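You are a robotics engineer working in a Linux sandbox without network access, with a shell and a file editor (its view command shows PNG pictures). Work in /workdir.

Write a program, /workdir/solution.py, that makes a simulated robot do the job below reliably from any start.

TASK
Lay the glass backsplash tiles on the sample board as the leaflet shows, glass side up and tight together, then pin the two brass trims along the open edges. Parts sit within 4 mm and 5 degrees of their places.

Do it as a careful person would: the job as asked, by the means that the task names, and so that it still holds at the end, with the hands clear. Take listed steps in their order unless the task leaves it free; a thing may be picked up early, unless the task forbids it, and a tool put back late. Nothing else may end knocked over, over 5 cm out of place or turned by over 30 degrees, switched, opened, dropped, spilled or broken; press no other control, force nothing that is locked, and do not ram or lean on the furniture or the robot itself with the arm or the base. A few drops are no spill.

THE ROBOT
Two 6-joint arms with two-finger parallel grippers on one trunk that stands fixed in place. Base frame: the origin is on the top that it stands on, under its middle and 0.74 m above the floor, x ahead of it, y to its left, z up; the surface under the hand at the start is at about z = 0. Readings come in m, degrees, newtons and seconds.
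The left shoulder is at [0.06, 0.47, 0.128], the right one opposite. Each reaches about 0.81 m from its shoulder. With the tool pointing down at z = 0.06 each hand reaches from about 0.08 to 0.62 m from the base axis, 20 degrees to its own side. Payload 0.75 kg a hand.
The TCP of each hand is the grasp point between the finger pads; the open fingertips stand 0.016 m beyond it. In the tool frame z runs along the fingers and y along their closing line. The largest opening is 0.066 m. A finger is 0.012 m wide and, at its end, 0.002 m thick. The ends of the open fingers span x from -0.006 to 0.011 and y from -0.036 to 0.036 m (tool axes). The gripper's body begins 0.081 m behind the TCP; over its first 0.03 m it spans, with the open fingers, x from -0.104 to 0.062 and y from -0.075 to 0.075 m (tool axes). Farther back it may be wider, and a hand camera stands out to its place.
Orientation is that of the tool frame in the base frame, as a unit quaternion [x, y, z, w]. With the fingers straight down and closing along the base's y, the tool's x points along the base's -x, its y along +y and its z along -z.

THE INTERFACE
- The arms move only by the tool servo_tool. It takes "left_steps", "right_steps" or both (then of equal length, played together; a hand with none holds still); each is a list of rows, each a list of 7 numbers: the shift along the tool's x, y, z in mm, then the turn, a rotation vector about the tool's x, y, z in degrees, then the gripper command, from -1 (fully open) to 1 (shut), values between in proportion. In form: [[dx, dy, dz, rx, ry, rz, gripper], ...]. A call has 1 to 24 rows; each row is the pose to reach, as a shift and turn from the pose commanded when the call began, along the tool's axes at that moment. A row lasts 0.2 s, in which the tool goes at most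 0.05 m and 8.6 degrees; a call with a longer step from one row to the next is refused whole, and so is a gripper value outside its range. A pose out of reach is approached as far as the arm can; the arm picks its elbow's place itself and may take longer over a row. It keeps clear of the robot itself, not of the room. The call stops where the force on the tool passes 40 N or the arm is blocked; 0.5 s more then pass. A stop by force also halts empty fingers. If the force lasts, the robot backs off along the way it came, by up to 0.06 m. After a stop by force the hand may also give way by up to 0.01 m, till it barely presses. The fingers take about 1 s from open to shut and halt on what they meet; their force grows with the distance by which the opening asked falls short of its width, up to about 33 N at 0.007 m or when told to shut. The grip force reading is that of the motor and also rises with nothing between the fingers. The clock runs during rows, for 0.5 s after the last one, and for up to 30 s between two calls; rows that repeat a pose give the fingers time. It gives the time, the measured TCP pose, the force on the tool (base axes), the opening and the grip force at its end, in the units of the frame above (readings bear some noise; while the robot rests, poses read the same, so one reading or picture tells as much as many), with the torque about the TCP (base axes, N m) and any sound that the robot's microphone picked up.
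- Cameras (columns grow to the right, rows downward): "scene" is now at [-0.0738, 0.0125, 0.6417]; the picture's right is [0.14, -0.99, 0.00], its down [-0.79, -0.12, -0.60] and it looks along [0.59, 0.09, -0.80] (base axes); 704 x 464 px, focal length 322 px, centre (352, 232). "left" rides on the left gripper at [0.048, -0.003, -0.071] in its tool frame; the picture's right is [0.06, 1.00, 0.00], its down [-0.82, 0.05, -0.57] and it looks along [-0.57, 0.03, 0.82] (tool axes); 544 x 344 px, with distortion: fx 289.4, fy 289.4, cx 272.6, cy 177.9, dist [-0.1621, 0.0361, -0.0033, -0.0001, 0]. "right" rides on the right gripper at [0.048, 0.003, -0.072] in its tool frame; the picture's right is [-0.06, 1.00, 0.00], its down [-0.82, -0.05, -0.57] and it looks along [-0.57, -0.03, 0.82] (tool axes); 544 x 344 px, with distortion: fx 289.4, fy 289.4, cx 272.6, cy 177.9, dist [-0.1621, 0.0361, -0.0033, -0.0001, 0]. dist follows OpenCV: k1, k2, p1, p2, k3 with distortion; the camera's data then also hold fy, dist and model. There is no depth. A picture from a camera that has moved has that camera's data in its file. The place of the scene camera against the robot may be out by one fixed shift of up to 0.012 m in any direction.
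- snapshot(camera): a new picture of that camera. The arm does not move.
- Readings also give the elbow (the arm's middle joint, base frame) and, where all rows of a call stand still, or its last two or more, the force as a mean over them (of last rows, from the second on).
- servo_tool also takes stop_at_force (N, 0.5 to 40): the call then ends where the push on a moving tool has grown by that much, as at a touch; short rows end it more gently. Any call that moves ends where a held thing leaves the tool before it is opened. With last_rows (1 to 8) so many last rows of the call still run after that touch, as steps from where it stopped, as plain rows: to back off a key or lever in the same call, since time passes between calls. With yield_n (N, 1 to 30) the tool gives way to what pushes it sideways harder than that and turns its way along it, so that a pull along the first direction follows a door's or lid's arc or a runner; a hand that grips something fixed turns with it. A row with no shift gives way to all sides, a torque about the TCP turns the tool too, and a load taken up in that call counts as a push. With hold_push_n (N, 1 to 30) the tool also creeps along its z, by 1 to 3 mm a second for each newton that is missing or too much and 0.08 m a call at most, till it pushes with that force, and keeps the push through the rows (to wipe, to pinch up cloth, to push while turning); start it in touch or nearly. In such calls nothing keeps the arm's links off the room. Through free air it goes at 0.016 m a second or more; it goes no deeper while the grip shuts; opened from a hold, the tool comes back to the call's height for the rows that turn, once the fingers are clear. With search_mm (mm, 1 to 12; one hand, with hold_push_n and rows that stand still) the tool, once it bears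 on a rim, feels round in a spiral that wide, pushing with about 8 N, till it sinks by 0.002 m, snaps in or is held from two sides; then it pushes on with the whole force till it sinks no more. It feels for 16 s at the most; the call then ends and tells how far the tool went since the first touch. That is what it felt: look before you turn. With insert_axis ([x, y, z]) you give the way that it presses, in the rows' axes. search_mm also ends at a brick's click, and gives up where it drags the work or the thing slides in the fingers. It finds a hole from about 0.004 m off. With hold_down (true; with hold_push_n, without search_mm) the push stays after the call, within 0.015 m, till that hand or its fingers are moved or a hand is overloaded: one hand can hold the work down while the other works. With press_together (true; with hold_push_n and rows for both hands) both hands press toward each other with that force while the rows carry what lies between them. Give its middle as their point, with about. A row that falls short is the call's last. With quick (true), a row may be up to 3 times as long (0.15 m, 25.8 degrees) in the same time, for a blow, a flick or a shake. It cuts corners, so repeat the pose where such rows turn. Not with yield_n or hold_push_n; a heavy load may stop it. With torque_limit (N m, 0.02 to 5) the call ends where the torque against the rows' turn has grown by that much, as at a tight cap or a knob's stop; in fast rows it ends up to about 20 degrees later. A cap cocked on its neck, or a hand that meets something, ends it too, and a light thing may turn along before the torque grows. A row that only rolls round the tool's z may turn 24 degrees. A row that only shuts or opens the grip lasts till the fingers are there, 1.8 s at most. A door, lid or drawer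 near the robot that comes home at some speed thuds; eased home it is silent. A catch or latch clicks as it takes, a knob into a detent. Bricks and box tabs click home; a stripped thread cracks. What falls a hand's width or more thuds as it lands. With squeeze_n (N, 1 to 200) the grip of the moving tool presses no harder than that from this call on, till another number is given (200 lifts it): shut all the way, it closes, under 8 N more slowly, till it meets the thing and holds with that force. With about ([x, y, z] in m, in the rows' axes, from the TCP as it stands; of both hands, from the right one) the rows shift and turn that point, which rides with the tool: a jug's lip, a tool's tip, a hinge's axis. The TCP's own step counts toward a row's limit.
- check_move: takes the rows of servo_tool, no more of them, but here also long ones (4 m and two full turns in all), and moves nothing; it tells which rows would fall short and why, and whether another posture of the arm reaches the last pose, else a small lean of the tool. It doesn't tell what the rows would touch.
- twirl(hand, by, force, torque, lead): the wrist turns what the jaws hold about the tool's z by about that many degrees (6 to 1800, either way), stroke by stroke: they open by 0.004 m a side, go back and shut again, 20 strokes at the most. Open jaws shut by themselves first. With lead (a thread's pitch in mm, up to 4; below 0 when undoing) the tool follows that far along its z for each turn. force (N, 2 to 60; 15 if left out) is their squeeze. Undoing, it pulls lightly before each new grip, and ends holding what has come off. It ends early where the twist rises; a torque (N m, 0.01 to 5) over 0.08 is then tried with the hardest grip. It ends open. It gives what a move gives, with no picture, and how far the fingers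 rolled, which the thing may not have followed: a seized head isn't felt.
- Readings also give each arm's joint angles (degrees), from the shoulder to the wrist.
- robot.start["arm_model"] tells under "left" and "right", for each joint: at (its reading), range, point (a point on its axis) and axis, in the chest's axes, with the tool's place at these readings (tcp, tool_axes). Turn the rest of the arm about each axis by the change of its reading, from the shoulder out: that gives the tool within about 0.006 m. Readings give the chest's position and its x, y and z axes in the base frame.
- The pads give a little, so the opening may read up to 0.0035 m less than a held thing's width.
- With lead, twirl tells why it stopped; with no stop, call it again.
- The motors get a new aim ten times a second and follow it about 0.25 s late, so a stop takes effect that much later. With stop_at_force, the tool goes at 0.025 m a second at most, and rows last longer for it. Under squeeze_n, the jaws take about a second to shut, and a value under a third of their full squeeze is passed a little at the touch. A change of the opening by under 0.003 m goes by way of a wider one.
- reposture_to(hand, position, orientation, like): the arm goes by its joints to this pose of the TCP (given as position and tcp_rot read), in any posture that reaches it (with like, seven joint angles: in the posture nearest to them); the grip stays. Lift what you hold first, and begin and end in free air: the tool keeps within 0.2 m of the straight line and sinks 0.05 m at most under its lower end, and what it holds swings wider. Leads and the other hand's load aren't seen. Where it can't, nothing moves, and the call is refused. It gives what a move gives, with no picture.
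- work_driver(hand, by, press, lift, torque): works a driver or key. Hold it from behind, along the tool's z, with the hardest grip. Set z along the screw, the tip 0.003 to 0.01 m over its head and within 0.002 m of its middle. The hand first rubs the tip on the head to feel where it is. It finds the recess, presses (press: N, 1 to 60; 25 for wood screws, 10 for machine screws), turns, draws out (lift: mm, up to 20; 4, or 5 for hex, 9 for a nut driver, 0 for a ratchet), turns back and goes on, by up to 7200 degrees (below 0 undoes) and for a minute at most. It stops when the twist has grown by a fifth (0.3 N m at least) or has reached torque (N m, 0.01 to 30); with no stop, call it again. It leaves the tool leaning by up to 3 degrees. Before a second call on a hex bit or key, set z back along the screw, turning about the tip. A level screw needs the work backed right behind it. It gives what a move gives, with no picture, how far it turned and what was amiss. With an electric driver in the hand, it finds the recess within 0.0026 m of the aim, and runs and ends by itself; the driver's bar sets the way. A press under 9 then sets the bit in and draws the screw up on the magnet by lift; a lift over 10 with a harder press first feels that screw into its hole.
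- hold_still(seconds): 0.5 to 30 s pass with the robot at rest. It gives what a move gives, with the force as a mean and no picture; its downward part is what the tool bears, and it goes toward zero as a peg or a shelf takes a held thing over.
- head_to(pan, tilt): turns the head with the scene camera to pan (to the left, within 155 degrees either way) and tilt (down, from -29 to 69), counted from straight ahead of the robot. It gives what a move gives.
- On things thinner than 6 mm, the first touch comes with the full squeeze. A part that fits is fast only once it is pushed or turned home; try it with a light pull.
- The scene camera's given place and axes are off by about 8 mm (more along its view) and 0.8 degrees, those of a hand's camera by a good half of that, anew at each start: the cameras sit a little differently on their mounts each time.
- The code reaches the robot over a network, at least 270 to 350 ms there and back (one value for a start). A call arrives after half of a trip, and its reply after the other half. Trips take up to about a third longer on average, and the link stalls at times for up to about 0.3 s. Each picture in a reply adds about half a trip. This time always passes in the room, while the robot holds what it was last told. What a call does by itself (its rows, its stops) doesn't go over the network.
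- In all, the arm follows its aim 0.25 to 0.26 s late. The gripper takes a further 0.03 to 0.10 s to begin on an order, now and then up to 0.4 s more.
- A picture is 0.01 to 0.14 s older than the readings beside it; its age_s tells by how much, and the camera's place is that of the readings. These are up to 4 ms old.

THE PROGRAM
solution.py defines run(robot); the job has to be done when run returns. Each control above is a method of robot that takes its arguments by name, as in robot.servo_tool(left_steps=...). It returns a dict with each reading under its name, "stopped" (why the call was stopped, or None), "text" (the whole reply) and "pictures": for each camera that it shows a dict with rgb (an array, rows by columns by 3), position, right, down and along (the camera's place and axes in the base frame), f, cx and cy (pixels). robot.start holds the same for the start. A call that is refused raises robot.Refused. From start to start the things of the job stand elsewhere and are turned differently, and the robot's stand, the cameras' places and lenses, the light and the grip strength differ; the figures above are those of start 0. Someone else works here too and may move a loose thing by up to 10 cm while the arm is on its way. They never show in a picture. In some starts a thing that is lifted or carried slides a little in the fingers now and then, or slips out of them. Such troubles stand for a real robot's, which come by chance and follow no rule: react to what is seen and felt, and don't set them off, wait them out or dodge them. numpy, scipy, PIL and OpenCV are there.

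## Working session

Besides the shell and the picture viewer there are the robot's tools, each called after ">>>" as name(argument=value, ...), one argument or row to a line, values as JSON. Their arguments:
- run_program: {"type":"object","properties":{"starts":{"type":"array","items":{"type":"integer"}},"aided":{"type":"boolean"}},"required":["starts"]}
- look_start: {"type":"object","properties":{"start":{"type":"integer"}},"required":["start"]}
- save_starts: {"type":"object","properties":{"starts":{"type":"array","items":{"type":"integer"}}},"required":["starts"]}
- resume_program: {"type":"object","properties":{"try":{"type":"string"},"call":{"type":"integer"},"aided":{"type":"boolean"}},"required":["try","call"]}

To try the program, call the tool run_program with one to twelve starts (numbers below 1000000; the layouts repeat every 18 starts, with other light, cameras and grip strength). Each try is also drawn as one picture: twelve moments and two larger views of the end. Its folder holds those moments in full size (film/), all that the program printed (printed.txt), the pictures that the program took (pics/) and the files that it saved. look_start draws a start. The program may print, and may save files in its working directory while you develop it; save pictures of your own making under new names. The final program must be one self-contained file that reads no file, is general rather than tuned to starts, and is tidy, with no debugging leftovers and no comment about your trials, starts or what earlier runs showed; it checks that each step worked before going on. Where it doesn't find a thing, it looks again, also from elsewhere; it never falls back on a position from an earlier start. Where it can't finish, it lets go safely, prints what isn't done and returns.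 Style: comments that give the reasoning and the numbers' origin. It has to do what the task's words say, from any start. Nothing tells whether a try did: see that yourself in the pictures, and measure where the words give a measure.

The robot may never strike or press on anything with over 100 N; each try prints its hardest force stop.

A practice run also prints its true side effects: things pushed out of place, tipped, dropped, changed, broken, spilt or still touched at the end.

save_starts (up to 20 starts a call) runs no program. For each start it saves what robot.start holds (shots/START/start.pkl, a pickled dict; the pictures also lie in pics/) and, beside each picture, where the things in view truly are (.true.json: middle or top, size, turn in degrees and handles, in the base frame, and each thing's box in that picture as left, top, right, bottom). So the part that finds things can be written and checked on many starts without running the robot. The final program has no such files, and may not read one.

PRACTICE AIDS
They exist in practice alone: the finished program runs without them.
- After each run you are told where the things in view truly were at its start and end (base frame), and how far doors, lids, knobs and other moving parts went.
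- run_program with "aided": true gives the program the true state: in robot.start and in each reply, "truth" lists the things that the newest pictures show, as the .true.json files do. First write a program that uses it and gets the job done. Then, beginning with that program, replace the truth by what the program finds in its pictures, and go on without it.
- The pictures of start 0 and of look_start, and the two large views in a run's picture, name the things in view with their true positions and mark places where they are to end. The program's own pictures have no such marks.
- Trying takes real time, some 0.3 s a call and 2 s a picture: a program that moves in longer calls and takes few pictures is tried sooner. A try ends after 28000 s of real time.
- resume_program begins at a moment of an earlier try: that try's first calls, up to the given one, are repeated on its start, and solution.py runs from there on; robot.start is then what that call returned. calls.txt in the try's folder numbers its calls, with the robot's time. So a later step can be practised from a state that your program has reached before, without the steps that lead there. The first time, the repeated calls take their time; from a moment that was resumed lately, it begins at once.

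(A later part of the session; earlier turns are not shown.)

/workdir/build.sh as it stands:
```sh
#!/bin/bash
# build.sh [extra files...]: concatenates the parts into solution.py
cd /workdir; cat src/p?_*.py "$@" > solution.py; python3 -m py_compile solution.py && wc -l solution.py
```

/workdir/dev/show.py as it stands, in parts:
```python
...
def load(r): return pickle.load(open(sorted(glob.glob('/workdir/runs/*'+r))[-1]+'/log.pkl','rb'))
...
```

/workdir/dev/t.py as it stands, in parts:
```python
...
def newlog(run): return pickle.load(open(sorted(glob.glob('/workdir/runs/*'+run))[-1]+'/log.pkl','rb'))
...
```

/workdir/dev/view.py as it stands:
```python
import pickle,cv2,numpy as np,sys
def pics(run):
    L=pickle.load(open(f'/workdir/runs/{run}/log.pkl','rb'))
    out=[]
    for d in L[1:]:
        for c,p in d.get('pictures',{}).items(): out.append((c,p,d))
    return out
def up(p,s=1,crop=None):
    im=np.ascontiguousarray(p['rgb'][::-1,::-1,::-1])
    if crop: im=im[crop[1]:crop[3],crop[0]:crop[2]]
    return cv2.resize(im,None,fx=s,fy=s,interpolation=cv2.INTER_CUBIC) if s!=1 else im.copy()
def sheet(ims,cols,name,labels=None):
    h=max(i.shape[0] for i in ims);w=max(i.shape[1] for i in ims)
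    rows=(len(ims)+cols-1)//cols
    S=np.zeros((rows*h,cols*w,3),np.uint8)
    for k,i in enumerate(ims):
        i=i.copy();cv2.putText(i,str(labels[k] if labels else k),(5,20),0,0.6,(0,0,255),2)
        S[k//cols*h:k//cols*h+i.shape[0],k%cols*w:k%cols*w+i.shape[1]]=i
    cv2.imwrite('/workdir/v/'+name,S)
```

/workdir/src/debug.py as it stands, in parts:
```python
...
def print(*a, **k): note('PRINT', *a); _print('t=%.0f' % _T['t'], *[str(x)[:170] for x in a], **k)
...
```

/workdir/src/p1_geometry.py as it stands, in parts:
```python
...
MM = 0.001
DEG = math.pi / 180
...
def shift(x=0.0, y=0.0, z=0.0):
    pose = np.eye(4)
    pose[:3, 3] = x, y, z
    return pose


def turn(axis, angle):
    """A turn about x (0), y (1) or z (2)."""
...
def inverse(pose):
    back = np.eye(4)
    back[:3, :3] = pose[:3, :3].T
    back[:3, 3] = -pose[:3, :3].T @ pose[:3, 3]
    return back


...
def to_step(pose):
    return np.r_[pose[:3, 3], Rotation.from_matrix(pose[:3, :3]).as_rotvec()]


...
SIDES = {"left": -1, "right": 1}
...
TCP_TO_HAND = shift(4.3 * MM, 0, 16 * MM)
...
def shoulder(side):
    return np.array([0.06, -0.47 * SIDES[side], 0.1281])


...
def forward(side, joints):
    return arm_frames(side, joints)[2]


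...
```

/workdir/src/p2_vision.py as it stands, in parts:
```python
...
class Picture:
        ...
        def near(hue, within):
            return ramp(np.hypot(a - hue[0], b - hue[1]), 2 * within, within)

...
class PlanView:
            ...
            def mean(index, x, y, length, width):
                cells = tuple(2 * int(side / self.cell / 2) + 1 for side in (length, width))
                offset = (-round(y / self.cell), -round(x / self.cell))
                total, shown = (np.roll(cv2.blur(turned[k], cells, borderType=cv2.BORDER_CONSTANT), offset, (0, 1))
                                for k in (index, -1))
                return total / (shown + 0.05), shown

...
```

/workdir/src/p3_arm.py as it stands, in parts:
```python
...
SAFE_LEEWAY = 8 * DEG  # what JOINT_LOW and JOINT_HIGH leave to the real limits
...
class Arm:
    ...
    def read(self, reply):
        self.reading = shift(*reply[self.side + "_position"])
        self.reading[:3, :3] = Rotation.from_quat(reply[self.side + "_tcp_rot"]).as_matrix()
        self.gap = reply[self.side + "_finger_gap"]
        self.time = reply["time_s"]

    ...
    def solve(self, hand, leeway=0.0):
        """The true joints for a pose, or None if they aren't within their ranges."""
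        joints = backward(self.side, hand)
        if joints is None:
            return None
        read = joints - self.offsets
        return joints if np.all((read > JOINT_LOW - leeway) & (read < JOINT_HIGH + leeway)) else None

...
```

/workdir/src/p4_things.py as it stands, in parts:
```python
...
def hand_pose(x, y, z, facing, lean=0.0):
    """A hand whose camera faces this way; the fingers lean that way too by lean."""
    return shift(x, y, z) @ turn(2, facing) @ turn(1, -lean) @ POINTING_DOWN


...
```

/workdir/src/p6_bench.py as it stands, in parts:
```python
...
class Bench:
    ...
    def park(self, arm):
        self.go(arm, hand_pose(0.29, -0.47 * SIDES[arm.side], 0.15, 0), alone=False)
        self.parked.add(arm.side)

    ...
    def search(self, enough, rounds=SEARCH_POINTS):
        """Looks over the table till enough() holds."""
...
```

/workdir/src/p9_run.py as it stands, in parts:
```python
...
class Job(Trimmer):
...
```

>>> run_program(
  starts=[1,3,4,5,7,8,9,11,12,13,14,16],
  aided=true,
)

```text
start 1: the program ran to its end; ended at 1042 s after 438 calls; force stops 0; side effects: none; picture: runs/022_start1/film.png
truly, at the start (base frame, m): sample board middle [0.313, 0.116, 0.017], turned -94.0 degrees; green tile middle [0.453, 0.571, 0.026], turned -77.0 degrees; green tile middle [0.375, 0.553, 0.026], turned -77.0 degrees; green half tile middle [0.403, 0.436, 0.026], turned -77.0 degrees; white half tile middle [0.325, 0.418, 0.026], turned -77.0 degrees; white tile middle [0.297, 0.535, 0.026], turned -77.0 degrees; teal half tile middle [0.48, 0.455, 0.026], turned -77.0 degrees; short brass trim middle [0.283, -0.242, 0.028], turned -2.0 degrees; long brass trim middle [0.226, -0.336, 0.012], turned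 -179.0 degrees; round vase middle [0.6, -0.51, 0.095], turned 110.0 degrees; tile board middle [0.356, 0.502, 0.011], turned -77.0 degrees; trim board middle [0.285, -0.192, 0.015], turned -92.0 degrees; leaflet middle [0.584, 0.095, 0.133], turned -84.0 degrees
truly, at the end (base frame, m): sample board middle [0.313, 0.116, 0.017], turned -94.0 degrees; white tile middle [0.312, 0.052, 0.024], turned -94.0 degrees; teal tile middle [0.219, 0.516, 0.026], turned -77.0 degrees; short brass trim middle [0.283, -0.242, 0.028], turned -2.0 degrees; long brass trim middle [0.226, -0.336, 0.012], turned -179.0 degrees; tile board middle [0.356, 0.502, 0.011], turned -77.0 degrees; trim board middle [0.285, -0.192, 0.015], turned -92.0 degrees; round vase middle [0.6, -0.51, 0.095], turned 110.0 degrees
t=988 Trouble: the left arm fell short of its goal
t=996 Trouble: the left arm fell short of its goal
t=1004 Trouble: the left arm fell short of its goal
t=1012 Trouble: the left arm fell short of its goal
t=1021 Trouble: the left arm fell short of its goal
t=1029 Trouble: the left arm fell short of its goal
t=1029 Stopped, because the left arm fell short of its goal. Not in place: teal tile, teal half tile, short brass trim, long brass trim
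calls 438 pics 124 sim s 1041.6 cpu 141

start 3: the program ran to its end; ended at 2082 s after 689 calls; force stops 0; side effects: none; picture: runs/022_start3/film.png
truly, at the start (base frame, m): sample board middle [0.315, 0.076, 0.017], turned -166.0 degrees; green tile middle [0.459, 0.433, 0.026], turned -93.0 degrees; green tile middle [0.379, 0.437, 0.026], turned -93.0 degrees; green half tile middle [0.373, 0.318, 0.026], turned -93.0 degrees; blue mosaic strip middle [0.37, -0.204, 0.026], turned -96.0 degrees; blue mosaic strip middle [0.424, -0.21, 0.026], turned -96.0 degrees; white half tile middle [0.293, 0.322, 0.026], turned -93.0 degrees; white tile middle [0.489, -0.214, 0.026], turned -96.0 degrees; white tile middle [0.299, 0.441, 0.026], turned -93.0 degrees; green tile middle [0.305, -0.194, 0.026], turned -96.0 degrees; teal tile middle [0.219, 0.445, 0.026], turned -93.0 degrees; teal half tile middle [0.453, 0.314, 0.026], turned -93.0 degrees; short brass trim middle [0.271, -0.303, 0.021], turned 162.0 degrees; long brass trim middle [0.333, -0.417, 0.012], turned -2.0 degrees; trim board middle [0.384, -0.258, 0.015], turned -96.0 degrees; tile board middle [0.347, 0.394, 0.011], turned -93.0 degrees
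truly, at the end (base frame, m): sample board middle [0.315, 0.076, 0.017], turned -166.0 degrees; green tile middle [0.32, -0.003, 0.024], turned 14.0 degrees; green tile middle [0.416, 0.02, 0.024], turned -166.0 degrees; green half tile middle [0.247, -0.021, 0.024], turned -76.0 degrees; blue mosaic strip middle [0.337, -0.205, 0.026], turned -95.0 degrees; blue mosaic strip middle [0.396, 0.053, 0.024], turned -166.0 degrees; white half tile middle [0.293, 0.322, 0.026], turned -93.0 degrees; white tile middle [0.489, -0.214, 0.026], turned -96.0 degrees; green tile middle [0.304, -0.194, 0.026], turned -96.0 degrees; short brass trim middle [0.271, -0.303, 0.021], turned 162.0 degrees; long brass trim middle [0.333, -0.417, 0.012], turned -2.0 degrees; tile board middle [0.347, 0.394, 0.011], turned -93.0 degrees; trim board middle [0.384, -0.258, 0.015], turned -96.0 degrees; round vase middle [0.65, -0.56, 0.095], turned 110.0 degrees
t=227 Trouble: the left arm stopped in row 10 (left hand): the held thing left the tool; the commanded pose is now the measured one
t=396 Trouble: the right arm stopped in row 8 (right hand): the held thing left the tool; the commanded pose is now the measured one
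t=752 Trouble: no blue mosaic strip was found
t=1020 Trouble: no blue mosaic strip was found
t=1288 Trouble: no blue mosaic strip was found
t=1551 Trouble: no blue mosaic strip was found
t=1816 Trouble: no blue mosaic strip was found
t=2069 Trouble: no blue mosaic strip was found
t=2069 Stopped, because no blue mosaic strip was found. Not in place: blue mosaic strip, white half tile, white tile, white tile, green tile, teal tile, teal half tile, short brass trim, long brass trim
calls 689 pics 288 sim s 2081.9 cpu 752

start 4: the program ran to its end; ended at 1263 s after 514 calls; force stops 0; side effects: none; picture: runs/022_start4/film.png
truly, at the start (base frame, m): sample board middle [0.302, 0.061, 0.017], turned -98.0 degrees; green tile middle [0.464, 0.527, 0.026], turned -81.0 degrees; green tile middle [0.385, 0.514, 0.026], turned -81.0 degrees; green half tile middle [0.404, 0.396, 0.026], turned -81.0 degrees; blue mosaic strip middle [0.275, -0.199, 0.026], turned -91.0 degrees; white half tile middle [0.325, 0.384, 0.026], turned -81.0 degrees; white tile middle [0.34, -0.198, 0.026], turned -91.0 degrees; white tile middle [0.306, 0.502, 0.026], turned -81.0 degrees; green tile middle [0.155, -0.194, 0.026], turned -91.0 degrees; teal tile middle [0.227, 0.49, 0.026], turned -81.0 degrees; teal half tile middle [0.483, 0.408, 0.026], turned -81.0 degrees; short brass trim middle [0.238, -0.435, 0.012], turned -19.0 degrees; long brass trim middle [0.237, -0.351, 0.028], turned -1.0 degrees; trim board middle [0.239, -0.251, 0.015], turned -91.0 degrees; leaflet middle [0.574, 0.092, 0.133], turned -90.0 degrees; tile board middle [0.363, 0.465, 0.011], turned -81.0 degrees
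truly, at the end (base frame, m): sample board middle [0.302, 0.061, 0.017], turned -98.0 degrees; green tile middle [0.376, 0.035, 0.024], turned 82.0 degrees; green tile middle [0.391, 0.134, 0.024], turned -98.0 degrees; green half tile middle [0.366, -0.038, 0.024], turned 172.0 degrees; blue mosaic strip middle [0.352, 0.127, 0.024], turned -98.0 degrees; blue mosaic strip middle [0.334, 0.004, 0.024], turned -98.0 degrees; white half tile middle [0.321, 0.169, 0.024], turned 172.0 degrees; white tile middle [0.296, -0.003, 0.024], turned -98.0 degrees; white tile middle [0.31, 0.096, 0.024], turned 82.0 degrees; green tile middle [0.268, 0.152, 0.024], turned 82.0 degrees; teal tile middle [0.254, 0.053, 0.024], turned 82.0 degrees; teal half tile middle [0.243, -0.021, 0.024], turned 172.0 degrees; short brass trim middle [0.292, -0.061, 0.023], turned -8.0 degrees; long brass trim middle [0.225, 0.088, 0.023], turned 82.0 degrees; tile board middle [0.363, 0.465, 0.011], turned -81.0 degrees; trim board middle [0.239, -0.251, 0.015], turned -91.0 degrees
calls 514 pics 137 sim s 1263.0 cpu 186

start 5: the program ran to its end; ended at 1273 s after 506 calls; force stops 0; side effects: none; picture: runs/022_start5/film.png
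truly, at the start (base frame, m): sample board middle [0.35, 0.096, 0.017], turned -86.0 degrees; green tile middle [0.502, 0.522, 0.026], turned -100.0 degrees; green tile middle [0.423, 0.536, 0.026], turned -100.0 degrees; green half tile middle [0.403, 0.418, 0.026], turned -100.0 degrees; blue mosaic strip middle [0.299, -0.212, 0.026], turned -95.0 degrees; blue mosaic strip middle [0.354, -0.217, 0.026], turned -95.0 degrees; white half tile middle [0.324, 0.431, 0.026], turned -100.0 degrees; white tile middle [0.419, -0.219, 0.026], turned -95.0 degrees; white tile middle [0.344, 0.55, 0.026], turned -100.0 degrees; green tile middle [0.234, -0.204, 0.026], turned -95.0 degrees; teal tile middle [0.265, 0.563, 0.026], turned -100.0 degrees; teal half tile middle [0.481, 0.404, 0.026], turned -100.0 degrees; short brass trim middle [0.31, -0.316, 0.028], turned -5.0 degrees; long brass trim middle [0.156, -0.139, 0.012], turned 76.0 degrees; trim board middle [0.315, -0.266, 0.015], turned -95.0 degrees; tile board middle [0.386, 0.497, 0.011], turned -100.0 degrees
truly, at the end (base frame, m): sample board middle [0.351, 0.096, 0.017], turned -86.0 degrees; green tile middle [0.429, 0.086, 0.024], turned 94.0 degrees; green tile middle [0.423, 0.186, 0.024], turned 94.0 degrees; green half tile middle [0.434, 0.012, 0.024], turned -176.0 degrees; blue mosaic strip middle [0.394, 0.046, 0.024], turned 94.0 degrees; blue mosaic strip middle [0.386, 0.171, 0.024], turned -86.0 degrees; white half tile middle [0.347, 0.206, 0.024], turned -176.0 degrees; white tile middle [0.352, 0.131, 0.024], turned -86.0 degrees; white tile middle [0.358, 0.032, 0.024], turned 94.0 degrees; green tile middle [0.299, 0.178, 0.024], turned -86.0 degrees; teal tile middle [0.305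, 0.078, 0.024], turned 94.0 degrees; teal half tile middle [0.31, 0.003, 0.024], turned -176.0 degrees; short brass trim middle [0.367, -0.025, 0.023], turned 4.0 degrees; long brass trim middle [0.271, 0.106, 0.023], turned -87.0 degrees; tile board middle [0.386, 0.497, 0.011], turned -100.0 degrees; trim board middle [0.315, -0.266, 0.015], turned -95.0 degrees
calls 506 pics 128 sim s 1273.1 cpu 129

start 7: the program ran to its end; ended at 1527 s after 591 calls; force stops 0; side effects: none; picture: runs/022_start7/film.png
truly, at the start (base frame, m): sample board middle [0.305, 0.076, 0.017], turned 9.0 degrees; green tile middle [0.547, 0.458, 0.026], turned -93.0 degrees; green half tile middle [0.46, 0.344, 0.026], turned -93.0 degrees; blue mosaic strip middle [0.316, -0.188, 0.026], turned -88.0 degrees; blue mosaic strip middle [0.371, -0.186, 0.026], turned -88.0 degrees; white half tile middle [0.38, 0.348, 0.026], turned -93.0 degrees; white tile middle [0.435, -0.181, 0.026], turned -88.0 degrees; white tile middle [0.388, 0.468, 0.026], turned -93.0 degrees; green tile middle [0.251, -0.188, 0.026], turned -88.0 degrees; teal tile middle [0.308, 0.473, 0.026], turned -93.0 degrees; teal half tile middle [0.54, 0.339, 0.026], turned -93.0 degrees; short brass trim middle [0.352, -0.311, 0.026], turned -178.0 degrees; long brass trim middle [0.28, -0.405, 0.019], turned -29.0 degrees; trim board middle [0.338, -0.24, 0.015], turned -88.0 degrees; leaflet middle [0.653, 0.038, 0.133], turned -97.0 degrees; tile board middle [0.435, 0.42, 0.011], turned -93.0 degrees
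truly, at the end (base frame, m): sample board middle [0.305, 0.076, 0.017], turned 9.0 degrees; green tile middle [0.307, 0.155, 0.024], turned -171.0 degrees; green half tile middle [0.38, 0.167, 0.024], turned -81.0 degrees; blue mosaic strip middle [0.349, 0.125, 0.024], turned 9.0 degrees; white tile middle [0.367, 0.09, 0.024], turned -171.0 degrees; teal tile middle [0.326, 0.033, 0.024], turned -171.0 degrees; teal half tile middle [0.4, 0.045, 0.024], turned -81.0 degrees; short brass trim middle [0.424, 0.104, 0.023], turned 99.0 degrees; long brass trim middle [0.301, -0.004, 0.023], turned 9.0 degrees; tile board middle [0.435, 0.42, 0.011], turned -93.0 degrees; trim board middle [0.338, -0.24, 0.015], turned -88.0 degrees; round vase middle [0.65, -0.56, 0.095], turned 110.0 degrees; scroll arm middle [0.275, 0.338, -0.231], turned -90.0 degrees; scroll arm middle [0.175, 0.338, -0.231], turned -90.0 degrees
t=688 Trouble: the white tile is no longer at [0.6 0.2 0. ]
t=752 Trouble: the white tile is no longer at [0.6 0.2 0. ]
t=822 Trouble: the white tile is no longer at [0.6 0.2 0.1]
calls 591 pics 166 sim s 1526.7 cpu 221

start 8: the program ran to its end; ended at 1153 s after 483 calls; force stops 0; side effects: none; picture: runs/022_start8/film.png
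truly, at the start (base frame, m): sample board middle [0.33, -0.065, 0.017], turned -90.0 degrees; green tile middle [0.437, 0.334, 0.026], turned -105.0 degrees; green tile middle [0.36, 0.355, 0.026], turned -105.0 degrees; green half tile middle [0.328, 0.24, 0.026], turned -105.0 degrees; blue mosaic strip middle [0.375, -0.331, 0.026], turned -92.0 degrees; white tile middle [0.44, -0.33, 0.026], turned -92.0 degrees; white tile middle [0.282, 0.377, 0.026], turned -105.0 degrees; green tile middle [0.255, -0.323, 0.026], turned -92.0 degrees; teal tile middle [0.205, 0.398, 0.026], turned -105.0 degrees; teal half tile middle [0.405, 0.218, 0.026], turned -105.0 degrees; short brass trim middle [0.336, -0.431, 0.028], turned -2.0 degrees; long brass trim middle [0.268, -0.514, 0.019], turned 25.0 degrees; trim board middle [0.338, -0.381, 0.015], turned -92.0 degrees; leaflet middle [0.62, -0.04, 0.133], turned -90.0 degrees; tile board middle [0.319, 0.32, 0.011], turned -105.0 degrees; round vase middle [0.6, -0.66, 0.095], turned 110.0 degrees
truly, at the end (base frame, m): sample board middle [0.33, -0.065, 0.017], turned -90.0 degrees; green half tile middle [0.408, -0.153, 0.024], turned -180.0 degrees; blue mosaic strip middle [0.37, -0.116, 0.024], turned -90.0 degrees; white tile middle [0.333, -0.129, 0.024], turned -90.0 degrees; teal tile middle [0.284, -0.079, 0.024], turned 90.0 degrees; teal half tile middle [0.284, -0.154, 0.024], turned -90.0 degrees; short brass trim middle [0.339, -0.186, 0.023], turned 0.0 degrees; long brass trim middle [0.25, -0.049, 0.023], turned 90.0 degrees; trim board middle [0.338, -0.381, 0.015], turned -92.0 degrees; tile board middle [0.319, 0.32, 0.011], turned -105.0 degrees; round vase middle [0.6, -0.66, 0.095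], turned 110.0 degrees; pink glass column middle [0.285, 0.365, -0.229], turned -90.0 degrees
t=811 Trouble: the left arm stopped in row 3 (left hand): the arm was blocked (upper arm on something outside); the commanded pose is now the measured one
t=813 Trouble: the left arm stopped in row 4 (left hand): the arm was blocked (upper arm on something outside); the commanded pose is now the measured one
calls 483 pics 118 sim s 1153.3 cpu 115

start 9: the program ran to its end; ended at 456 s after 150 calls; force stops 0; side effects: none; picture: runs/022_start9/film.png
truly, at the start (base frame, m): sample board middle [0.344, 0.001, 0.017], turned 175.0 degrees; green tile middle [0.427, 0.37, 0.026], turned -79.0 degrees; green tile middle [0.349, 0.354, 0.026], turned -79.0 degrees; green half tile middle [0.373, 0.236, 0.026], turned -79.0 degrees; blue mosaic strip middle [0.288, -0.242, 0.026], turned -89.0 degrees; blue mosaic strip middle [0.343, -0.241, 0.026], turned -89.0 degrees; white half tile middle [0.294, 0.221, 0.026], turned -79.0 degrees; white tile middle [0.408, -0.237, 0.026], turned -89.0 degrees; white tile middle [0.27, 0.338, 0.026], turned -79.0 degrees; green tile middle [0.223, -0.241, 0.026], turned -89.0 degrees; teal tile middle [0.192, 0.322, 0.026], turned -79.0 degrees; teal half tile middle [0.451, 0.252, 0.026], turned -79.0 degrees; short brass trim middle [0.31, -0.344, 0.028], turned 1.0 degrees; long brass trim middle [0.34, -0.448, 0.012], turned 6.0 degrees; trim board middle [0.309, -0.294, 0.015], turned -89.0 degrees; tile board middle [0.328, 0.304, 0.011], turned -79.0 degrees
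truly, at the end (base frame, m): sample board middle [0.344, 0.001, 0.017], turned 175.0 degrees; green tile middle [0.427, 0.37, 0.026], turned -79.0 degrees; green tile middle [0.349, 0.354, 0.026], turned -79.0 degrees; green half tile middle [0.373, 0.236, 0.026], turned -79.0 degrees; blue mosaic strip middle [0.288, -0.242, 0.026], turned -89.0 degrees; blue mosaic strip middle [0.343, -0.241, 0.026], turned -89.0 degrees; white half tile middle [0.294, 0.221, 0.026], turned -79.0 degrees; white tile middle [0.408, -0.237, 0.026], turned -89.0 degrees; white tile middle [0.27, 0.338, 0.026], turned -79.0 degrees; teal tile middle [0.192, 0.322, 0.026], turned -79.0 degrees; teal half tile middle [0.451, 0.252, 0.026], turned -79.0 degrees; short brass trim middle [0.31, -0.344, 0.028], turned 1.0 degrees; long brass trim middle [0.34, -0.448, 0.012], turned 6.0 degrees; tile board middle [0.328, 0.304, 0.011], turned -79.0 degrees; trim board middle [0.309, -0.294, 0.015], turned -89.0 degrees; round vase middle [0.65, -0.66, 0.095], turned 110.0 degrees
t=215 Trouble: the green tile is no longer at [0.4 0.4 0. ]
t=256 Trouble: the green tile is no longer at [0.4 0.4 0. ]
t=298 Trouble: the green tile is no longer at [0.4 0.4 0. ]
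t=339 Trouble: the green tile is no longer at [0.4 0.4 0. ]
t=401 Trouble: the green tile is no longer at [0.4 0.4 0. ]
t=445 Trouble: the green tile is no longer at [0.4 0.4 0. ]
t=445 Stopped, because the green tile is no longer at [0.4 0.4 0. ]. Not in place: green tile, green half tile, blue mosaic strip, blue mosaic strip, white half tile, white tile, white tile, green tile, teal tile, teal half tile, short brass trim, long 
calls 150 pics 59 sim s 455.4 cpu 121

start 11: the program ran to its end; ended at 1262 s after 514 calls; force stops 0; side effects: none; picture: runs/022_start11/film.png
truly, at the start (base frame, m): sample board middle [0.322, 0.055, 0.017], turned -85.0 degrees; green tile middle [0.389, 0.482, 0.026], turned -79.0 degrees; green half tile middle [0.412, 0.364, 0.026], turned -79.0 degrees; blue mosaic strip middle [0.354, -0.221, 0.026], turned -92.0 degrees; blue mosaic strip middle [0.409, -0.223, 0.026], turned -92.0 degrees; white half tile middle [0.333, 0.349, 0.026], turned -79.0 degrees; white tile middle [0.474, -0.223, 0.026], turned -92.0 degrees; white tile middle [0.31, 0.467, 0.026], turned -79.0 degrees; green tile middle [0.289, -0.216, 0.026], turned -92.0 degrees; teal tile middle [0.232, 0.451, 0.026], turned -79.0 degrees; teal half tile middle [0.49, 0.38, 0.026], turned -79.0 degrees; short brass trim middle [0.371, -0.324, 0.028], turned -2.0 degrees; long brass trim middle [0.311, -0.433, 0.019], turned -30.0 degrees; trim board middle [0.372, -0.274, 0.015], turned -92.0 degrees; tile board middle [0.368, 0.432, 0.011], turned -79.0 degrees; leaflet middle [0.666, 0.012, 0.133], turned -87.0 degrees
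truly, at the end (base frame, m): sample board middle [0.323, 0.055, 0.017], turned -85.0 degrees; green tile middle [0.401, 0.047, 0.024], turned -85.0 degrees; green tile middle [0.393, 0.146, 0.024], turned -85.0 degrees; green half tile middle [0.407, -0.027, 0.024], turned -175.0 degrees; blue mosaic strip middle [0.357, 0.131, 0.024], turned -85.0 degrees; blue mosaic strip middle [0.367, 0.007, 0.024], turned -85.0 degrees; white half tile middle [0.317, 0.165, 0.024], turned -175.0 degrees; white tile middle [0.323, 0.091, 0.024], turned -85.0 degrees; white tile middle [0.331, -0.008, 0.024], turned -85.0 degrees; green tile middle [0.269, 0.136, 0.024], turned -85.0 degrees; teal tile middle [0.278, 0.037, 0.024], turned 95.0 degrees; teal half tile middle [0.284, -0.038, 0.024], turned -175.0 degrees; short brass trim middle [0.342, -0.066, 0.023], turned 5.0 degrees; long brass trim middle [0.242, 0.064, 0.023], turned 95.0 degrees; tile board middle [0.368, 0.432, 0.011], turned -79.0 degrees; trim board middle [0.372, -0.274, 0.015], turned -92.0 degrees
t=171 Trouble: the left arm stopped in row 9 (left hand): the held thing left the tool; the commanded pose is now the measured one
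t=289 Trouble: the left arm stopped in row 12 (left hand): the held thing left the tool; the commanded pose is now the measured one
t=1076 Trouble: the short brass trim doesn't sit in its holes
calls 514 pics 129 sim s 1262.3 cpu 116

start 12: the program ran to its end; ended at 918 s after 397 calls; force stops 0; side effects: none; picture: runs/022_start12/film.png
truly, at the start (base frame, m): sample board middle [0.302, 0.107, 0.017], turned -4.0 degrees; green tile middle [0.459, 0.454, 0.026], turned -85.0 degrees; green tile middle [0.379, 0.447, 0.026], turned -85.0 degrees; green half tile middle [0.389, 0.328, 0.026], turned -85.0 degrees; blue mosaic strip middle [0.318, -0.209, 0.026], turned -93.0 degrees; blue mosaic strip middle [0.373, -0.212, 0.026], turned -93.0 degrees; white half tile middle [0.309, 0.321, 0.026], turned -85.0 degrees; white tile middle [0.438, -0.212, 0.026], turned -93.0 degrees; white tile middle [0.299, 0.44, 0.026], turned -85.0 degrees; teal half tile middle [0.469, 0.334, 0.026], turned -85.0 degrees; short brass trim middle [0.332, -0.312, 0.028], turned -3.0 degrees; long brass trim middle [0.375, -0.435, 0.019], turned -144.0 degrees; tile board middle [0.353, 0.4, 0.011], turned -85.0 degrees; trim board middle [0.335, -0.262, 0.015], turned -93.0 degrees; leaflet middle [0.668, 0.071, 0.133], turned -91.0 degrees
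truly, at the end (base frame, m): sample board middle [0.302, 0.107, 0.017], turned -4.0 degrees; teal tile middle [0.219, 0.434, 0.026], turned -85.0 degrees; short brass trim middle [0.332, -0.312, 0.028], turned -3.0 degrees; long brass trim middle [0.375, -0.435, 0.019], turned -144.0 degrees; tile board middle [0.353, 0.4, 0.011], turned -85.0 degrees; trim board middle [0.335, -0.262, 0.015], turned -93.0 degrees; round vase middle [0.65, -0.56, 0.095], turned 110.0 degrees; scroll arm middle [0.275, 0.338, -0.231], turned -90.0 degrees; scroll arm middle [0.375, 0.338, -0.231], turned -90.0 degrees; scroll arm middle [0.175, 0.338, -0.231], turned -90.0 degrees
t=865 Trouble: the left arm fell short of its goal
t=874 Trouble: the left arm fell short of its goal
t=882 Trouble: the left arm fell short of its goal
t=890 Trouble: the left arm fell short of its goal
t=898 Trouble: the left arm fell short of its goal
t=906 Trouble: the left arm fell short of its goal
t=906 Stopped, because the left arm fell short of its goal. Not in place: teal tile, teal half tile, short brass trim, long brass trim
calls 397 pics 106 sim s 917.8 cpu 107

start 13: the program ran to its end; ended at 518 s after 203 calls; force stops 0; side effects: none; picture: runs/022_start13/film.png
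truly, at the start (base frame, m): sample board middle [0.288, 0.045, 0.017], turned 88.0 degrees; green tile middle [0.451, 0.469, 0.026], turned -96.0 degrees; green tile middle [0.371, 0.477, 0.026], turned -96.0 degrees; green half tile middle [0.36, 0.358, 0.026], turned -96.0 degrees; blue mosaic strip middle [0.293, -0.233, 0.026], turned -81.0 degrees; blue mosaic strip middle [0.348, -0.225, 0.026], turned -81.0 degrees; white half tile middle [0.28, 0.365, 0.026], turned -96.0 degrees; white tile middle [0.412, -0.212, 0.026], turned -81.0 degrees; white tile middle [0.292, 0.485, 0.026], turned -96.0 degrees; teal half tile middle [0.439, 0.35, 0.026], turned -96.0 degrees; short brass trim middle [0.342, -0.461, 0.012], turned 153.0 degrees; long brass trim middle [0.336, -0.38, 0.028], turned 9.0 degrees; trim board middle [0.321, -0.281, 0.015], turned -81.0 degrees; tile board middle [0.337, 0.435, 0.011], turned -96.0 degrees; leaflet middle [0.623, 0.043, 0.133], turned -93.0 degrees
truly, at the end (base frame, m): sample board middle [0.288, 0.045, 0.017], turned 88.0 degrees; green tile middle [0.211, 0.067, 0.024], turned 87.0 degrees; green half tile middle [0.214, 0.141, 0.024], turned 178.0 degrees; blue mosaic strip middle [0.293, -0.233, 0.026], turned -81.0 degrees; blue mosaic strip middle [0.247, 0.02, 0.024], turned -92.0 degrees; white tile middle [0.412, -0.212, 0.026], turned -81.0 degrees; green tile middle [0.207, -0.036, 0.024], turned -92.0 degrees; short brass trim middle [0.342, -0.461, 0.012], turned 153.0 degrees; long brass trim middle [0.336, -0.38, 0.028], turned 9.0 degrees; tile board middle [0.337, 0.435, 0.011], turned -96.0 degrees; trim board middle [0.321, -0.281, 0.015], turned -81.0 degrees; round vase middle [0.6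, -0.56, 0.095], turned 110.0 degrees; scroll arm middle [0.225, 0.338, -0.231], turned -90.0 degrees; scroll arm middle [0.125, 0.338, -0.231], turned -90.0 degrees
t=409 Trouble: the blue mosaic strip is no longer at [ 0.2 -0.   0. ]
t=432 Trouble: the right fingers came down on something
t=447 Trouble: the right fingers came down on something
t=469 Trouble: the right fingers came down on something
t=491 Trouble: the right fingers came down on something
t=506 Trouble: the right fingers came down on something
t=506 Stopped, because the right fingers came down on something. Not in place: blue mosaic strip, blue mosaic strip, white half tile, white tile, white tile, green tile, teal tile, teal half tile, short brass trim, long brass trim
calls 203 pics 63 sim s 518.2 cpu 91

start 14: the program ran to its end; ended at 1127 s after 430 calls; force stops 0; side effects: none; picture: runs/022_start14/film.png
truly, at the start (base frame, m): sample board middle [0.251, 0.063, 0.017], turned -166.0 degrees; green tile middle [0.553, 0.454, 0.026], turned -92.0 degrees; green tile middle [0.473, 0.458, 0.026], turned -92.0 degrees; green half tile middle [0.468, 0.338, 0.026], turned -92.0 degrees; blue mosaic strip middle [0.301, -0.215, 0.026], turned -78.0 degrees; blue mosaic strip middle [0.355, -0.204, 0.026], turned -78.0 degrees; white half tile middle [0.388, 0.341, 0.026], turned -92.0 degrees; white tile middle [0.418, -0.187, 0.026], turned -78.0 degrees; white tile middle [0.393, 0.461, 0.026], turned -92.0 degrees; green tile middle [0.237, -0.227, 0.026], turned -78.0 degrees; teal tile middle [0.313, 0.465, 0.026], turned -92.0 degrees; teal half tile middle [0.548, 0.335, 0.026], turned -92.0 degrees; short brass trim middle [0.343, -0.311, 0.028],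 turned 12.0 degrees; long brass trim middle [0.353, -0.36, 0.028], turned 12.0 degrees; trim board middle [0.332, -0.262, 0.015], turned -78.0 degrees; tile board middle [0.441, 0.414, 0.011], turned -92.0 degrees
truly, at the end (base frame, m): sample board middle [0.251, 0.063, 0.017], turned -166.0 degrees; green tile middle [0.256, -0.016, 0.024], turned 14.0 degrees; green half tile middle [0.184, -0.034, 0.024], turned 104.0 degrees; blue mosaic strip middle [0.211, 0.011, 0.024], turned -166.0 degrees; blue mosaic strip middle [0.332, 0.041, 0.024], turned 14.0 degrees; white half tile middle [0.359, 0.086, 0.024], turned -76.0 degrees; white tile middle [0.19, 0.044, 0.024], turned -166.0 degrees; white tile middle [0.287, 0.068, 0.024], turned -166.0 degrees; green tile middle [0.353, 0.008, 0.024], turned -166.0 degrees; short brass trim middle [0.343, -0.311, 0.028], turned 12.0 degrees; long brass trim middle [0.353, -0.36, 0.028], turned 12.0 degrees; tile board middle [0.441, 0.414, 0.011], turned -92.0 degrees; trim board middle [0.332, -0.262, 0.015], turned -78.0 degrees; round vase middle [0.65, -0.56, 0.095], turned 110.0 degrees
t=214 Trouble: the green tile is no longer at [0.5 0.5 0. ]
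t=763 Trouble: the white half tile is no longer at [0.4 0.3 0. ]
t=831 Trouble: the white tile is no longer at [0.4 0.5 0. ]
t=960 Trouble: the left arm fell short of its goal
t=995 Trouble: the green tile is no longer at [0.6 0.4 0. ]
t=1038 Trouble: the left fingers came down on something
t=1058 Trouble: the left fingers came down on something
t=1071 Trouble: the left fingers came down on something
t=1090 Trouble: the left fingers came down on something
t=1110 Trouble: the left fingers came down on something
t=1110 Stopped, because the left fingers came down on something. Not in place: green tile, teal tile, teal half tile, short brass trim, long brass trim
calls 430 pics 137 sim s 1126.4 cpu 216

start 16: the program ran to its end; ended at 934 s after 382 calls; force stops 0; side effects: none; picture: runs/022_start16/film.png
truly, at the start (base frame, m): sample board middle [0.347, 0.159, 0.017], turned -86.0 degrees; green tile middle [0.438, 0.518, 0.026], turned -99.0 degrees; green tile middle [0.359, 0.531, 0.026], turned -99.0 degrees; green half tile middle [0.34, 0.412, 0.026], turned -99.0 degrees; blue mosaic strip middle [0.367, -0.136, 0.026], turned -99.0 degrees; blue mosaic strip middle [0.421, -0.144, 0.026], turned -99.0 degrees; white half tile middle [0.261, 0.425, 0.026], turned -99.0 degrees; white tile middle [0.486, -0.151, 0.026], turned -99.0 degrees; white tile middle [0.28, 0.544, 0.026], turned -99.0 degrees; green tile middle [0.303, -0.123, 0.026], turned -99.0 degrees; teal tile middle [0.201, 0.556, 0.026], turned -99.0 degrees; teal half tile middle [0.419, 0.4, 0.026], turned -99.0 degrees; short brass trim middle [0.242, -0.255, 0.02], turned 29.0 degrees; long brass trim middle [0.17, -0.029, 0.012], turned -86.0 degrees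; round vase middle [0.65, -0.46, 0.095], turned 110.0 degrees; tile board middle [0.322, 0.491, 0.011], turned -99.0 degrees
truly, at the end (base frame, m): sample board middle [0.347, 0.159, 0.017], turned -86.0 degrees; green tile middle [0.418, 0.25, 0.024], turned 94.0 degrees; green tile middle [0.425, 0.151, 0.024], turned 94.0 degrees; green half tile middle [0.431, 0.076, 0.024], turned -176.0 degrees; blue mosaic strip middle [0.382, 0.235, 0.024], turned -86.0 degrees; blue mosaic strip middle [0.391, 0.111, 0.024], turned -86.0 degrees; white half tile middle [0.342, 0.269, 0.024], turned -176.0 degrees; white tile middle [0.355, 0.096, 0.024], turned -86.0 degrees; white tile middle [0.347, 0.195, 0.024], turned 94.0 degrees; green tile middle [0.303, -0.123, 0.026], turned -99.0 degrees; teal tile middle [0.201, 0.556, 0.026], turned -99.0 degrees; short brass trim middle [0.242, -0.255, 0.02], turned 29.0 degrees; long brass trim middle [0.17, -0.029, 0.012], turned -86.0 degrees; tile board middle [0.322, 0.491, 0.011], turned -99.0 degrees; trim board middle [0.379, -0.19, 0.015], turned -99.0 degrees; round vase middle [0.65, -0.46, 0.095], turned 110.0 degrees
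t=860 Trouble: the left fingers came down on something
t=872 Trouble: the left fingers came down on something
t=884 Trouble: the left fingers came down on something
t=896 Trouble: the left fingers came down on something
t=908 Trouble: the left fingers came down on something
t=920 Trouble: the left fingers came down on something
t=920 Stopped, because the left fingers came down on something. Not in place: green tile, teal tile, teal half tile, short brass trim, long brass trim
calls 382 pics 107 sim s 933.5 cpu 116
```

```bash
cd /workdir && cp -r src old/src_022; export OMP_NUM_THREADS=1; cat > dev/stops.py <<'EOF'
exec(open('/workdir/dev/t.py').read())
for r in sys.argv[1:]:
    L=newlog(r);k=0
    for c in L['calls']:
        t=c['reply'].get('text','')
        if c['name']=='servo_tool' and ('out of reach' in t or c['reply'].get('stopped')) and 'left the tool' not in t and k<2:
            k+=1;side='left' if 'left_steps' in c['args'] else 'right';pl=[p for p in L['plays'] if p['n']>=c['n']][0]
            print(r,c['n'],c['where'],len(c['args'][side+'_steps']),'|',[l for l in t.split('\n') if 'reach' in l or 'stopped' in l][0][:260])
            with np.printoptions(precision=0): print('   from',pl['before']/DEG,'to',pl['rows'][-1]/DEG,forward(side,pl['rows'][-1])[:3,3]*1e3,'at',pl['after']/DEG,forward(side,pl['after'])[:3,3]*1e3)
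EOF
python3 dev/stops.py 022_start1 022_start12 022_start14 022_start8
```

```text
022_start1 403 tile>lay_tile>fetch>pick>move>play 5 | left hand out of reach, approached as far as the arm can: row 2 (row 2: the arm would meet the robot's body; short by 0.012 m and 1.0 degrees)
   from [ 44. -22. 146. -24.  71. -49.] to [ 44. -18. 149. -24.  64. -46.] [224. 514.  42.] at [ 44. -20. 148. -24.  67. -47.] [223. 509.  55.]
022_start1 409 tile>lay_tile>fetch>pick>descend>move>play 5 | left hand out of reach, approached as far as the arm can: row 1 (row 1: the arm would meet the robot's body; short by 0.007 m and 1.0 degrees)
   from [ 44. -18. 148. -24.  64. -47.] to [ 44. -15. 150. -25.  60. -45.] [224. 514.  29.] at [ 44. -18. 148. -24.  63. -46.] [226. 516.  42.]
022_start12 362 tile>lay_tile>fetch>pick>descend>move>play 5 | left hand out of reach, approached as far as the arm can: row 1 (row 1: the arm would meet the robot's body; short by 0.009 m and 1.0 degrees)
   from [-37. -15. 146.  20.  65.  38.] to [-38. -12. 148.  21.  62.  36.] [221. 434.  25.] at [-37. -16. 146.  20.  65.  38.] [223. 433.  40.]
022_start12 368 tile>lay_tile>fetch>pick>descend>move>play 5 | left hand out of reach, approached as far as the arm can: row 1 (row 1: the arm would meet the robot's body; short by 0.006 m and 0.0 degrees)
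   from [-38. -14. 146.  21.  65.  37.] to [-38. -12. 148.  21.  62.  36.] [221. 434.  25.] at [-38. -14. 146.  20.  64.  37.] [223. 433.  37.]
022_start14 366 tile>push>move>play 4 | left hand out of reach, approached as far as the arm can: row 1 (row 1: the arm would meet the robot's body; short by 0.019 m and 1.0 degrees)
   from [-85.  22.  88.   8.  72.  78.] to [-85.  24.  91.   8.  67.  78.] [128.  31.  36.] at [-85.  23.  89.   8.  70.  78.] [129.  30.  56.]
022_start8 341 tile>lay_tile>hover>look>go>move>play 24 | stopped in row 3 (left hand): the arm was blocked (upper arm on something outside); the commanded pose is now the measured one
   from [-59. -20. 144.  19.  70.  36.] to [ -66.   31.   76.  -11.   49. -153.] [266. -79.  72.] at [-58. -24. 140.  18.  77.  34.] [199. 371.  96.]
022_start8 342 empty_hands>put_aside>set_down>hover>look>go>move>play 24 | stopped in row 4 (left hand): the arm was blocked (upper arm on something outside); the commanded pose is now the measured one
   from [-58. -24. 140.  18.  77.  34.] to [ -69.   33.   73.  -10.   50. -156.] [250. -96.  72.] at [-58. -24. 135.  17.  84.  31.] [199. 371. 120.]
```

```bash
cd /workdir && cat dev/x_near.py; ls runs/016_start3; head -c 1200 runs/016_start3/printed.txt; grep -h "survey" runs/022_start8/notes.txt runs/022_start1/notes.txt | cut -c1-60
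```

```text
def _work(self):
    arm = self.arms[0]; R = arm.robot
    self.park(arm)
    out = []; rng = np.random.default_rng(1)
    def ask(hand):
        rows = [(to_step(inverse(arm.command) @ p @ inverse(TCP_TO_HAND)) / np.repeat([MM, DEG], 3)).round(2).tolist() + [-1.0] for p in (shift(z=0.14) @ hand, hand)]
        try: return R.check_move(left_steps=rows)['text']
        except R.Refused as e: return 'refused %s' % e
    for facing in (30, 50, 65, 80, 90, 100, 115, 130, 150, -70, -110):
        for lean in (0, 16, -16, 30, -30):
            b = (-9 if facing > 0 else 20) * DEG; lo, hi = 0.11, 0.23; ts = []
            for k in range(6):
                r = (lo + hi) / 2
                hand = hand_pose(0.06 + r * math.cos(b), 0.47 + r * math.sin(b), 0.024, b + facing * DEG, lean * DEG)
                t = ask(hand); ts.append((r, t))
                if 'every row' in t: hi = r
                else: lo = r
            out.append((facing, lean, b, lo, hi, ts))
    _pk.dump(out, open('near.pkl', 'wb'))
Job.work = _work
calls.txt
film
film.png
log.pkl
near.pkl
notes.txt
pics
printed.txt
saves.pkl
solution.py
calls 333 pics 0 sim s 133.6 cpu 2
55 t=146 p24 survey wall 0.595 green half  [320 244  27] | t
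55 t=146 p24 insist SAVE survey 
55 t=145 p24 survey wall 0.730 white tile? [396 223  19] | g
55 t=145 p24 insist SAVE survey 
```

```bash
cd /workdir && export OMP_NUM_THREADS=1 && cat > dev/x_near2.py <<'EOF'
def _work(self):
    out = []; rng = np.random.default_rng(1)
    for arm in self.arms: self.park(arm)
    for k in range(3000):
        if len(out) >= 520: break
        arm = self.arms[len(out) % 8 == 7]; s = -SIDES[arm.side]; foot = len(out) % 5 < 3
        c = shoulder(arm.side)[:2] if foot else np.zeros(2)
        b = s * (rng.uniform(-75, 50) if foot else rng.uniform(-50, 65)) * DEG; u = np.array([math.cos(b), math.sin(b)])
        z = rng.choice([0.012, 0.024, 0.024, 0.024, 0.07, 0.13]); facing = rng.uniform(-180, 180) * DEG; lean = rng.uniform(-30, 30) * DEG; roll = rng.choice([0, 0, 1]) * rng.uniform(-20, 20) * DEG
        H = lambda r: hand_pose(*(c + r * u), z, facing, lean) @ turn(0, roll)
        r0 = 0.215 if foot else 0.2
        rs = r0 - np.arange(20) * (0.0045 if foot else 0.006)
        if arm.solve(H(r0 + 0.04)) is None or any(arm.solve(H(r), SAFE_LEEWAY / 2) is None for r in rs[:14:3]): continue
        j = arm.solve(H(r0 + 0.04)); poses = [forward(arm.side, (arm.joints + j) / 2), H(r0 + 0.04)] + [H(r) for r in rs]
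        rows = [(to_step(inverse(arm.command) @ p @ inverse(TCP_TO_HAND)) / np.repeat([MM, DEG], 3)).round(2).tolist() + [-1.0 if len(out) % 3 else 0.5] for p in poses]
        try: t = arm.robot.check_move(**{arm.side + '_steps': rows})['text']
        except arm.robot.Refused as e: t = 'refused %s' % e
        out.append(dict(side=arm.side, foot=foot, poses=poses, text=t, grip=rows[0][-1], b=b, rs=rs))
    _pk.dump(out, open('near.pkl', 'wb'))
Job.work = _work
EOF
./build.sh src/debug.py dev/x_near2.py
```

```text
2288 solution.py
```

>>> run_program(
  starts=[1],
  aided=true,
)

```text
start 1: the program ran to its end; ended at 192 s after 526 calls; force stops 0; side effects: none; picture: runs/023_start1/film.png
truly, at the start (base frame, m): sample board middle [0.313, 0.116, 0.017], turned -94.0 degrees; green tile middle [0.453, 0.571, 0.026], turned -77.0 degrees; green tile middle [0.375, 0.553, 0.026], turned -77.0 degrees; green half tile middle [0.403, 0.436, 0.026], turned -77.0 degrees; white half tile middle [0.325, 0.418, 0.026], turned -77.0 degrees; white tile middle [0.297, 0.535, 0.026], turned -77.0 degrees; teal half tile middle [0.48, 0.455, 0.026], turned -77.0 degrees; short brass trim middle [0.283, -0.242, 0.028], turned -2.0 degrees; long brass trim middle [0.226, -0.336, 0.012], turned -179.0 degrees; round vase middle [0.6, -0.51, 0.095], turned 110.0 degrees; tile board middle [0.356, 0.502, 0.011], turned -77.0 degrees; trim board middle [0.285, -0.192, 0.015], turned -92.0 degrees; leaflet middle [0.584, 0.095, 0.133], turned -84.0 degrees
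truly, at the end (base frame, m): sample board middle [0.313, 0.116, 0.017], turned -94.0 degrees; green tile middle [0.453, 0.571, 0.026], turned -77.0 degrees; green tile middle [0.375, 0.553, 0.026], turned -77.0 degrees; green half tile middle [0.403, 0.436, 0.026], turned -77.0 degrees; white half tile middle [0.325, 0.418, 0.026], turned -77.0 degrees; white tile middle [0.297, 0.535, 0.026], turned -77.0 degrees; teal half tile middle [0.48, 0.455, 0.026], turned -77.0 degrees; short brass trim middle [0.283, -0.242, 0.028], turned -2.0 degrees; long brass trim middle [0.226, -0.336, 0.012], turned -179.0 degrees; tile board middle [0.356, 0.502, 0.011], turned -77.0 degrees; round vase middle [0.6, -0.51, 0.095], turned 110.0 degrees; trim board middle [0.285, -0.192, 0.015], turned -92.0 degrees
calls 526 pics 0 sim s 191.9 cpu 6
```

```bash
cd /workdir && python3 -c "
import pickle,glob
D=pickle.load(open(sorted(glob.glob('runs/*/near.pkl'))[-1],'rb'));print(len(D))
for d in D[:5]: print(d['foot'],d['text'][:420],'\n')
"
```

```text
520
True left hand would fall short: row 19, 20, 21, 22 (row 19: the arm would meet the robot's body; short by 0.003 m and 0.0 degrees; no clear posture reaches the last pose from here) 

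True left hand would fall short: row 21, 22 (row 21: the arm would meet the robot's body; short by 0.005 m and 0.0 degrees; no clear posture reaches the last pose from here; it does with the tool turned by [-4.0, 14.0, 3.0] degrees about the base axes) 

True every row is in reach 

False every row is in reach 

False left hand would fall short: row 17, 18, 19, 20, 21, 22 (row 17: the arm would meet the robot's body; short by 0.004 m and 0.0 degrees; no clear posture reaches the last pose from here) 
```

```bash
cd /workdir && export OMP_NUM_THREADS=1 && cat > dev/nearfit.py <<'EOF'
exec(open('/workdir/dev/t.py').read())
import re,collections
from scipy.optimize import least_squares
D=pickle.load(open('/workdir/runs/023_start1/near.pkl','rb'))
why=collections.Counter();S={True:[],False:[]}
for d in D:
    m=re.search(r'row ([\d, ]+) \(row (\d+): ([^;]*);',d['text'])
    why[d['foot'],m and m.group(3)]+=1
    c=np.r_[shoulder(d['side'])[:2],0] if d['foot'] else np.zeros(3);P=[shift(*-c)@p for p in d['poses']]
    if not m: S[d['foot']].append((P[-1],0,d));continue
    rows=[int(x) for x in m.group(1).split(',')]
    if 'body' not in m.group(3) or rows[-1]!=22 or len(rows)!=23-rows[0]: continue
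    k=rows[0]
    if k>3: S[d['foot']].append(((P[k-1]+P[k-2])/2,1,d))
    elif k==3: S[d['foot']].append((P[2],-1,d))
print(why)
def fit(foot,model,p0,show=True):
    P=np.array([s[0] for s in S[foot]]);T=np.array([s[1] for s in S[foot]])
    def res(p):
        c=model(P,p)
        return np.r_[np.where(T==1,c,np.where(T==0,np.minimum(c,0),np.maximum(c,0))),(p-p0)*.01]
    r=least_squares(res,p0,loss='soft_l1',f_scale=2);e=r.fun[:len(T)]
    if show: print(foot,len(T),(T==1).sum(),'rms %.1f'%np.sqrt(np.mean(e[T==1]**2)),'pct',np.percentile(e[T==1],[1,5,50,95,99]),'others',e[T!=1].min(),e[T!=1].max(),'\n ',np.round(r.x))
    return r.x,e,T,r.cost
def model(P,p):
    # spheres (x,y,z,r) mirrored in y; body: upright cylinder of radius p[0], top p[1], centre p[2],0
    sp=p[3:].reshape(-1,4);pts=np.r_[sp[:,:3],sp[:,:3]*(1,-1,1)];rad=np.r_[sp[:,3],sp[:,3]]
    w=np.einsum('nij,kj->nki',P[:,:3,:3],pts)+P[:,None,:3,3]*1e3
    d=np.hypot(w[...,0]-p[2],w[...,1])-p[0];h=w[...,2]-p[1]
    return (np.hypot(np.maximum(d,0),np.maximum(h,0))+np.minimum(np.maximum(d,h),0)-rad).min(1)
if __name__=='__main__':
  rng=np.random.default_rng(0)
  for foot in (True,False):
    best=[]
    for t in range(25):
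        p0=np.r_[rng.uniform(40,110),rng.uniform(20,130),0,(np.array([(0,20,-10,15),(-6,38,-64,25),(-6,50,-100,25),(-80,0,-120,30),(45,0,-90,25)])+rng.normal(size=(5,4))*10).ravel()]
        best.append((fit(foot,model,p0,False)[3],p0))
    for c,p0 in sorted(best,key=lambda b:b[0])[:3]: x,e,T,_=fit(foot,model,p0)
    for g in (-1,.5): print(g,np.mean([ee for ee,s in zip(e,S[foot]) if s[1]==1 and s[2]['grip']==g]))
EOF
timeout 500 python3 dev/nearfit.py
```

```text
Counter({(True, "the arm would meet the robot's body"): 214, (False, None): 90, (False, "the arm would meet the robot's body"): 81, (True, None): 80, (False, 'joint 6 at its end (1 is at the shoulder)'): 37, (True, 'joint 6 at its end (1 is at the shoulder)'): 18})
True 294 212 rms 3.0 pct [-7.6  -5.06  0.22  4.62  7.35] others -3.29592390767246 4.7596394468694765 
  [ 171.  133.    4.   -2.   35.  -16.  -47.   -1.   42.  -74.  -36.  -18.   32.  -73.  -35.  -61.   58. -109.  -43.    6.   -9. -125.   -2.]
True 294 212 rms 3.1 pct [-8.39 -5.43  0.21  4.85  7.18] others -4.601022020461116 0.0 
  [ 169.  130.    3.   -2.   32.  -17.  -43.    6.   47.  -66.  -42.  -11.   32.  -79.  -27. -113.  -16. -137.  -36.    6.  -12. -123.   -2.]
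True 294 212 rms 3.2 pct [-9.32 -5.93  0.29  4.78  6.52] others -3.5116575284463707 0.0 
  [ 150.  113.    6.   -2.   16.  -19.  -24.   -2.   41.  -11.  -32.   -6.   37.  -77.  -12.  -77.    0. -103.  -17.    3.   20. -118.   10.]
-1 0.07183324717171914
0.5 -0.6281451077862085
False 171 81 rms 4.7 pct [-8.63 -5.59 -0.11  9.56 13.59] others -2.5243062783944197 0.0 
  [-387.  -33.   -4.   -2.   22.   -3.   19.   -5.   29.  -66.  477.  -11.   48. -112.   15. -110.  -19. -108.  440.   58.  -16. -112.  434.]
False 171 81 rms 8.7 pct [-9.93 -7.19  0.38  6.25 37.62] others -5.854199518277827 0.0 
  [  78.  101.    4.   -7.   -0.  -43.   12.   -4.   29.  -71.  -10.   -2.   51.  -99.   -2.  -61.   30. -114.    3.   16.    0.  -83.   -8.]
False 171 81 rms 8.4 pct [-9.64 -7.11  0.24  7.05 34.97] others -6.123964094613484 0.0 
  [  82.  109.    7.   -8.   -0.  -47.    5.  -25.   15. -105.    3.   10.   44.  -69.  -28.  -55.   28. -117.   -2.    9.   -5.  -88.  -11.]
-1 1.4428449496148845
0.5 0.9807279161100486
```

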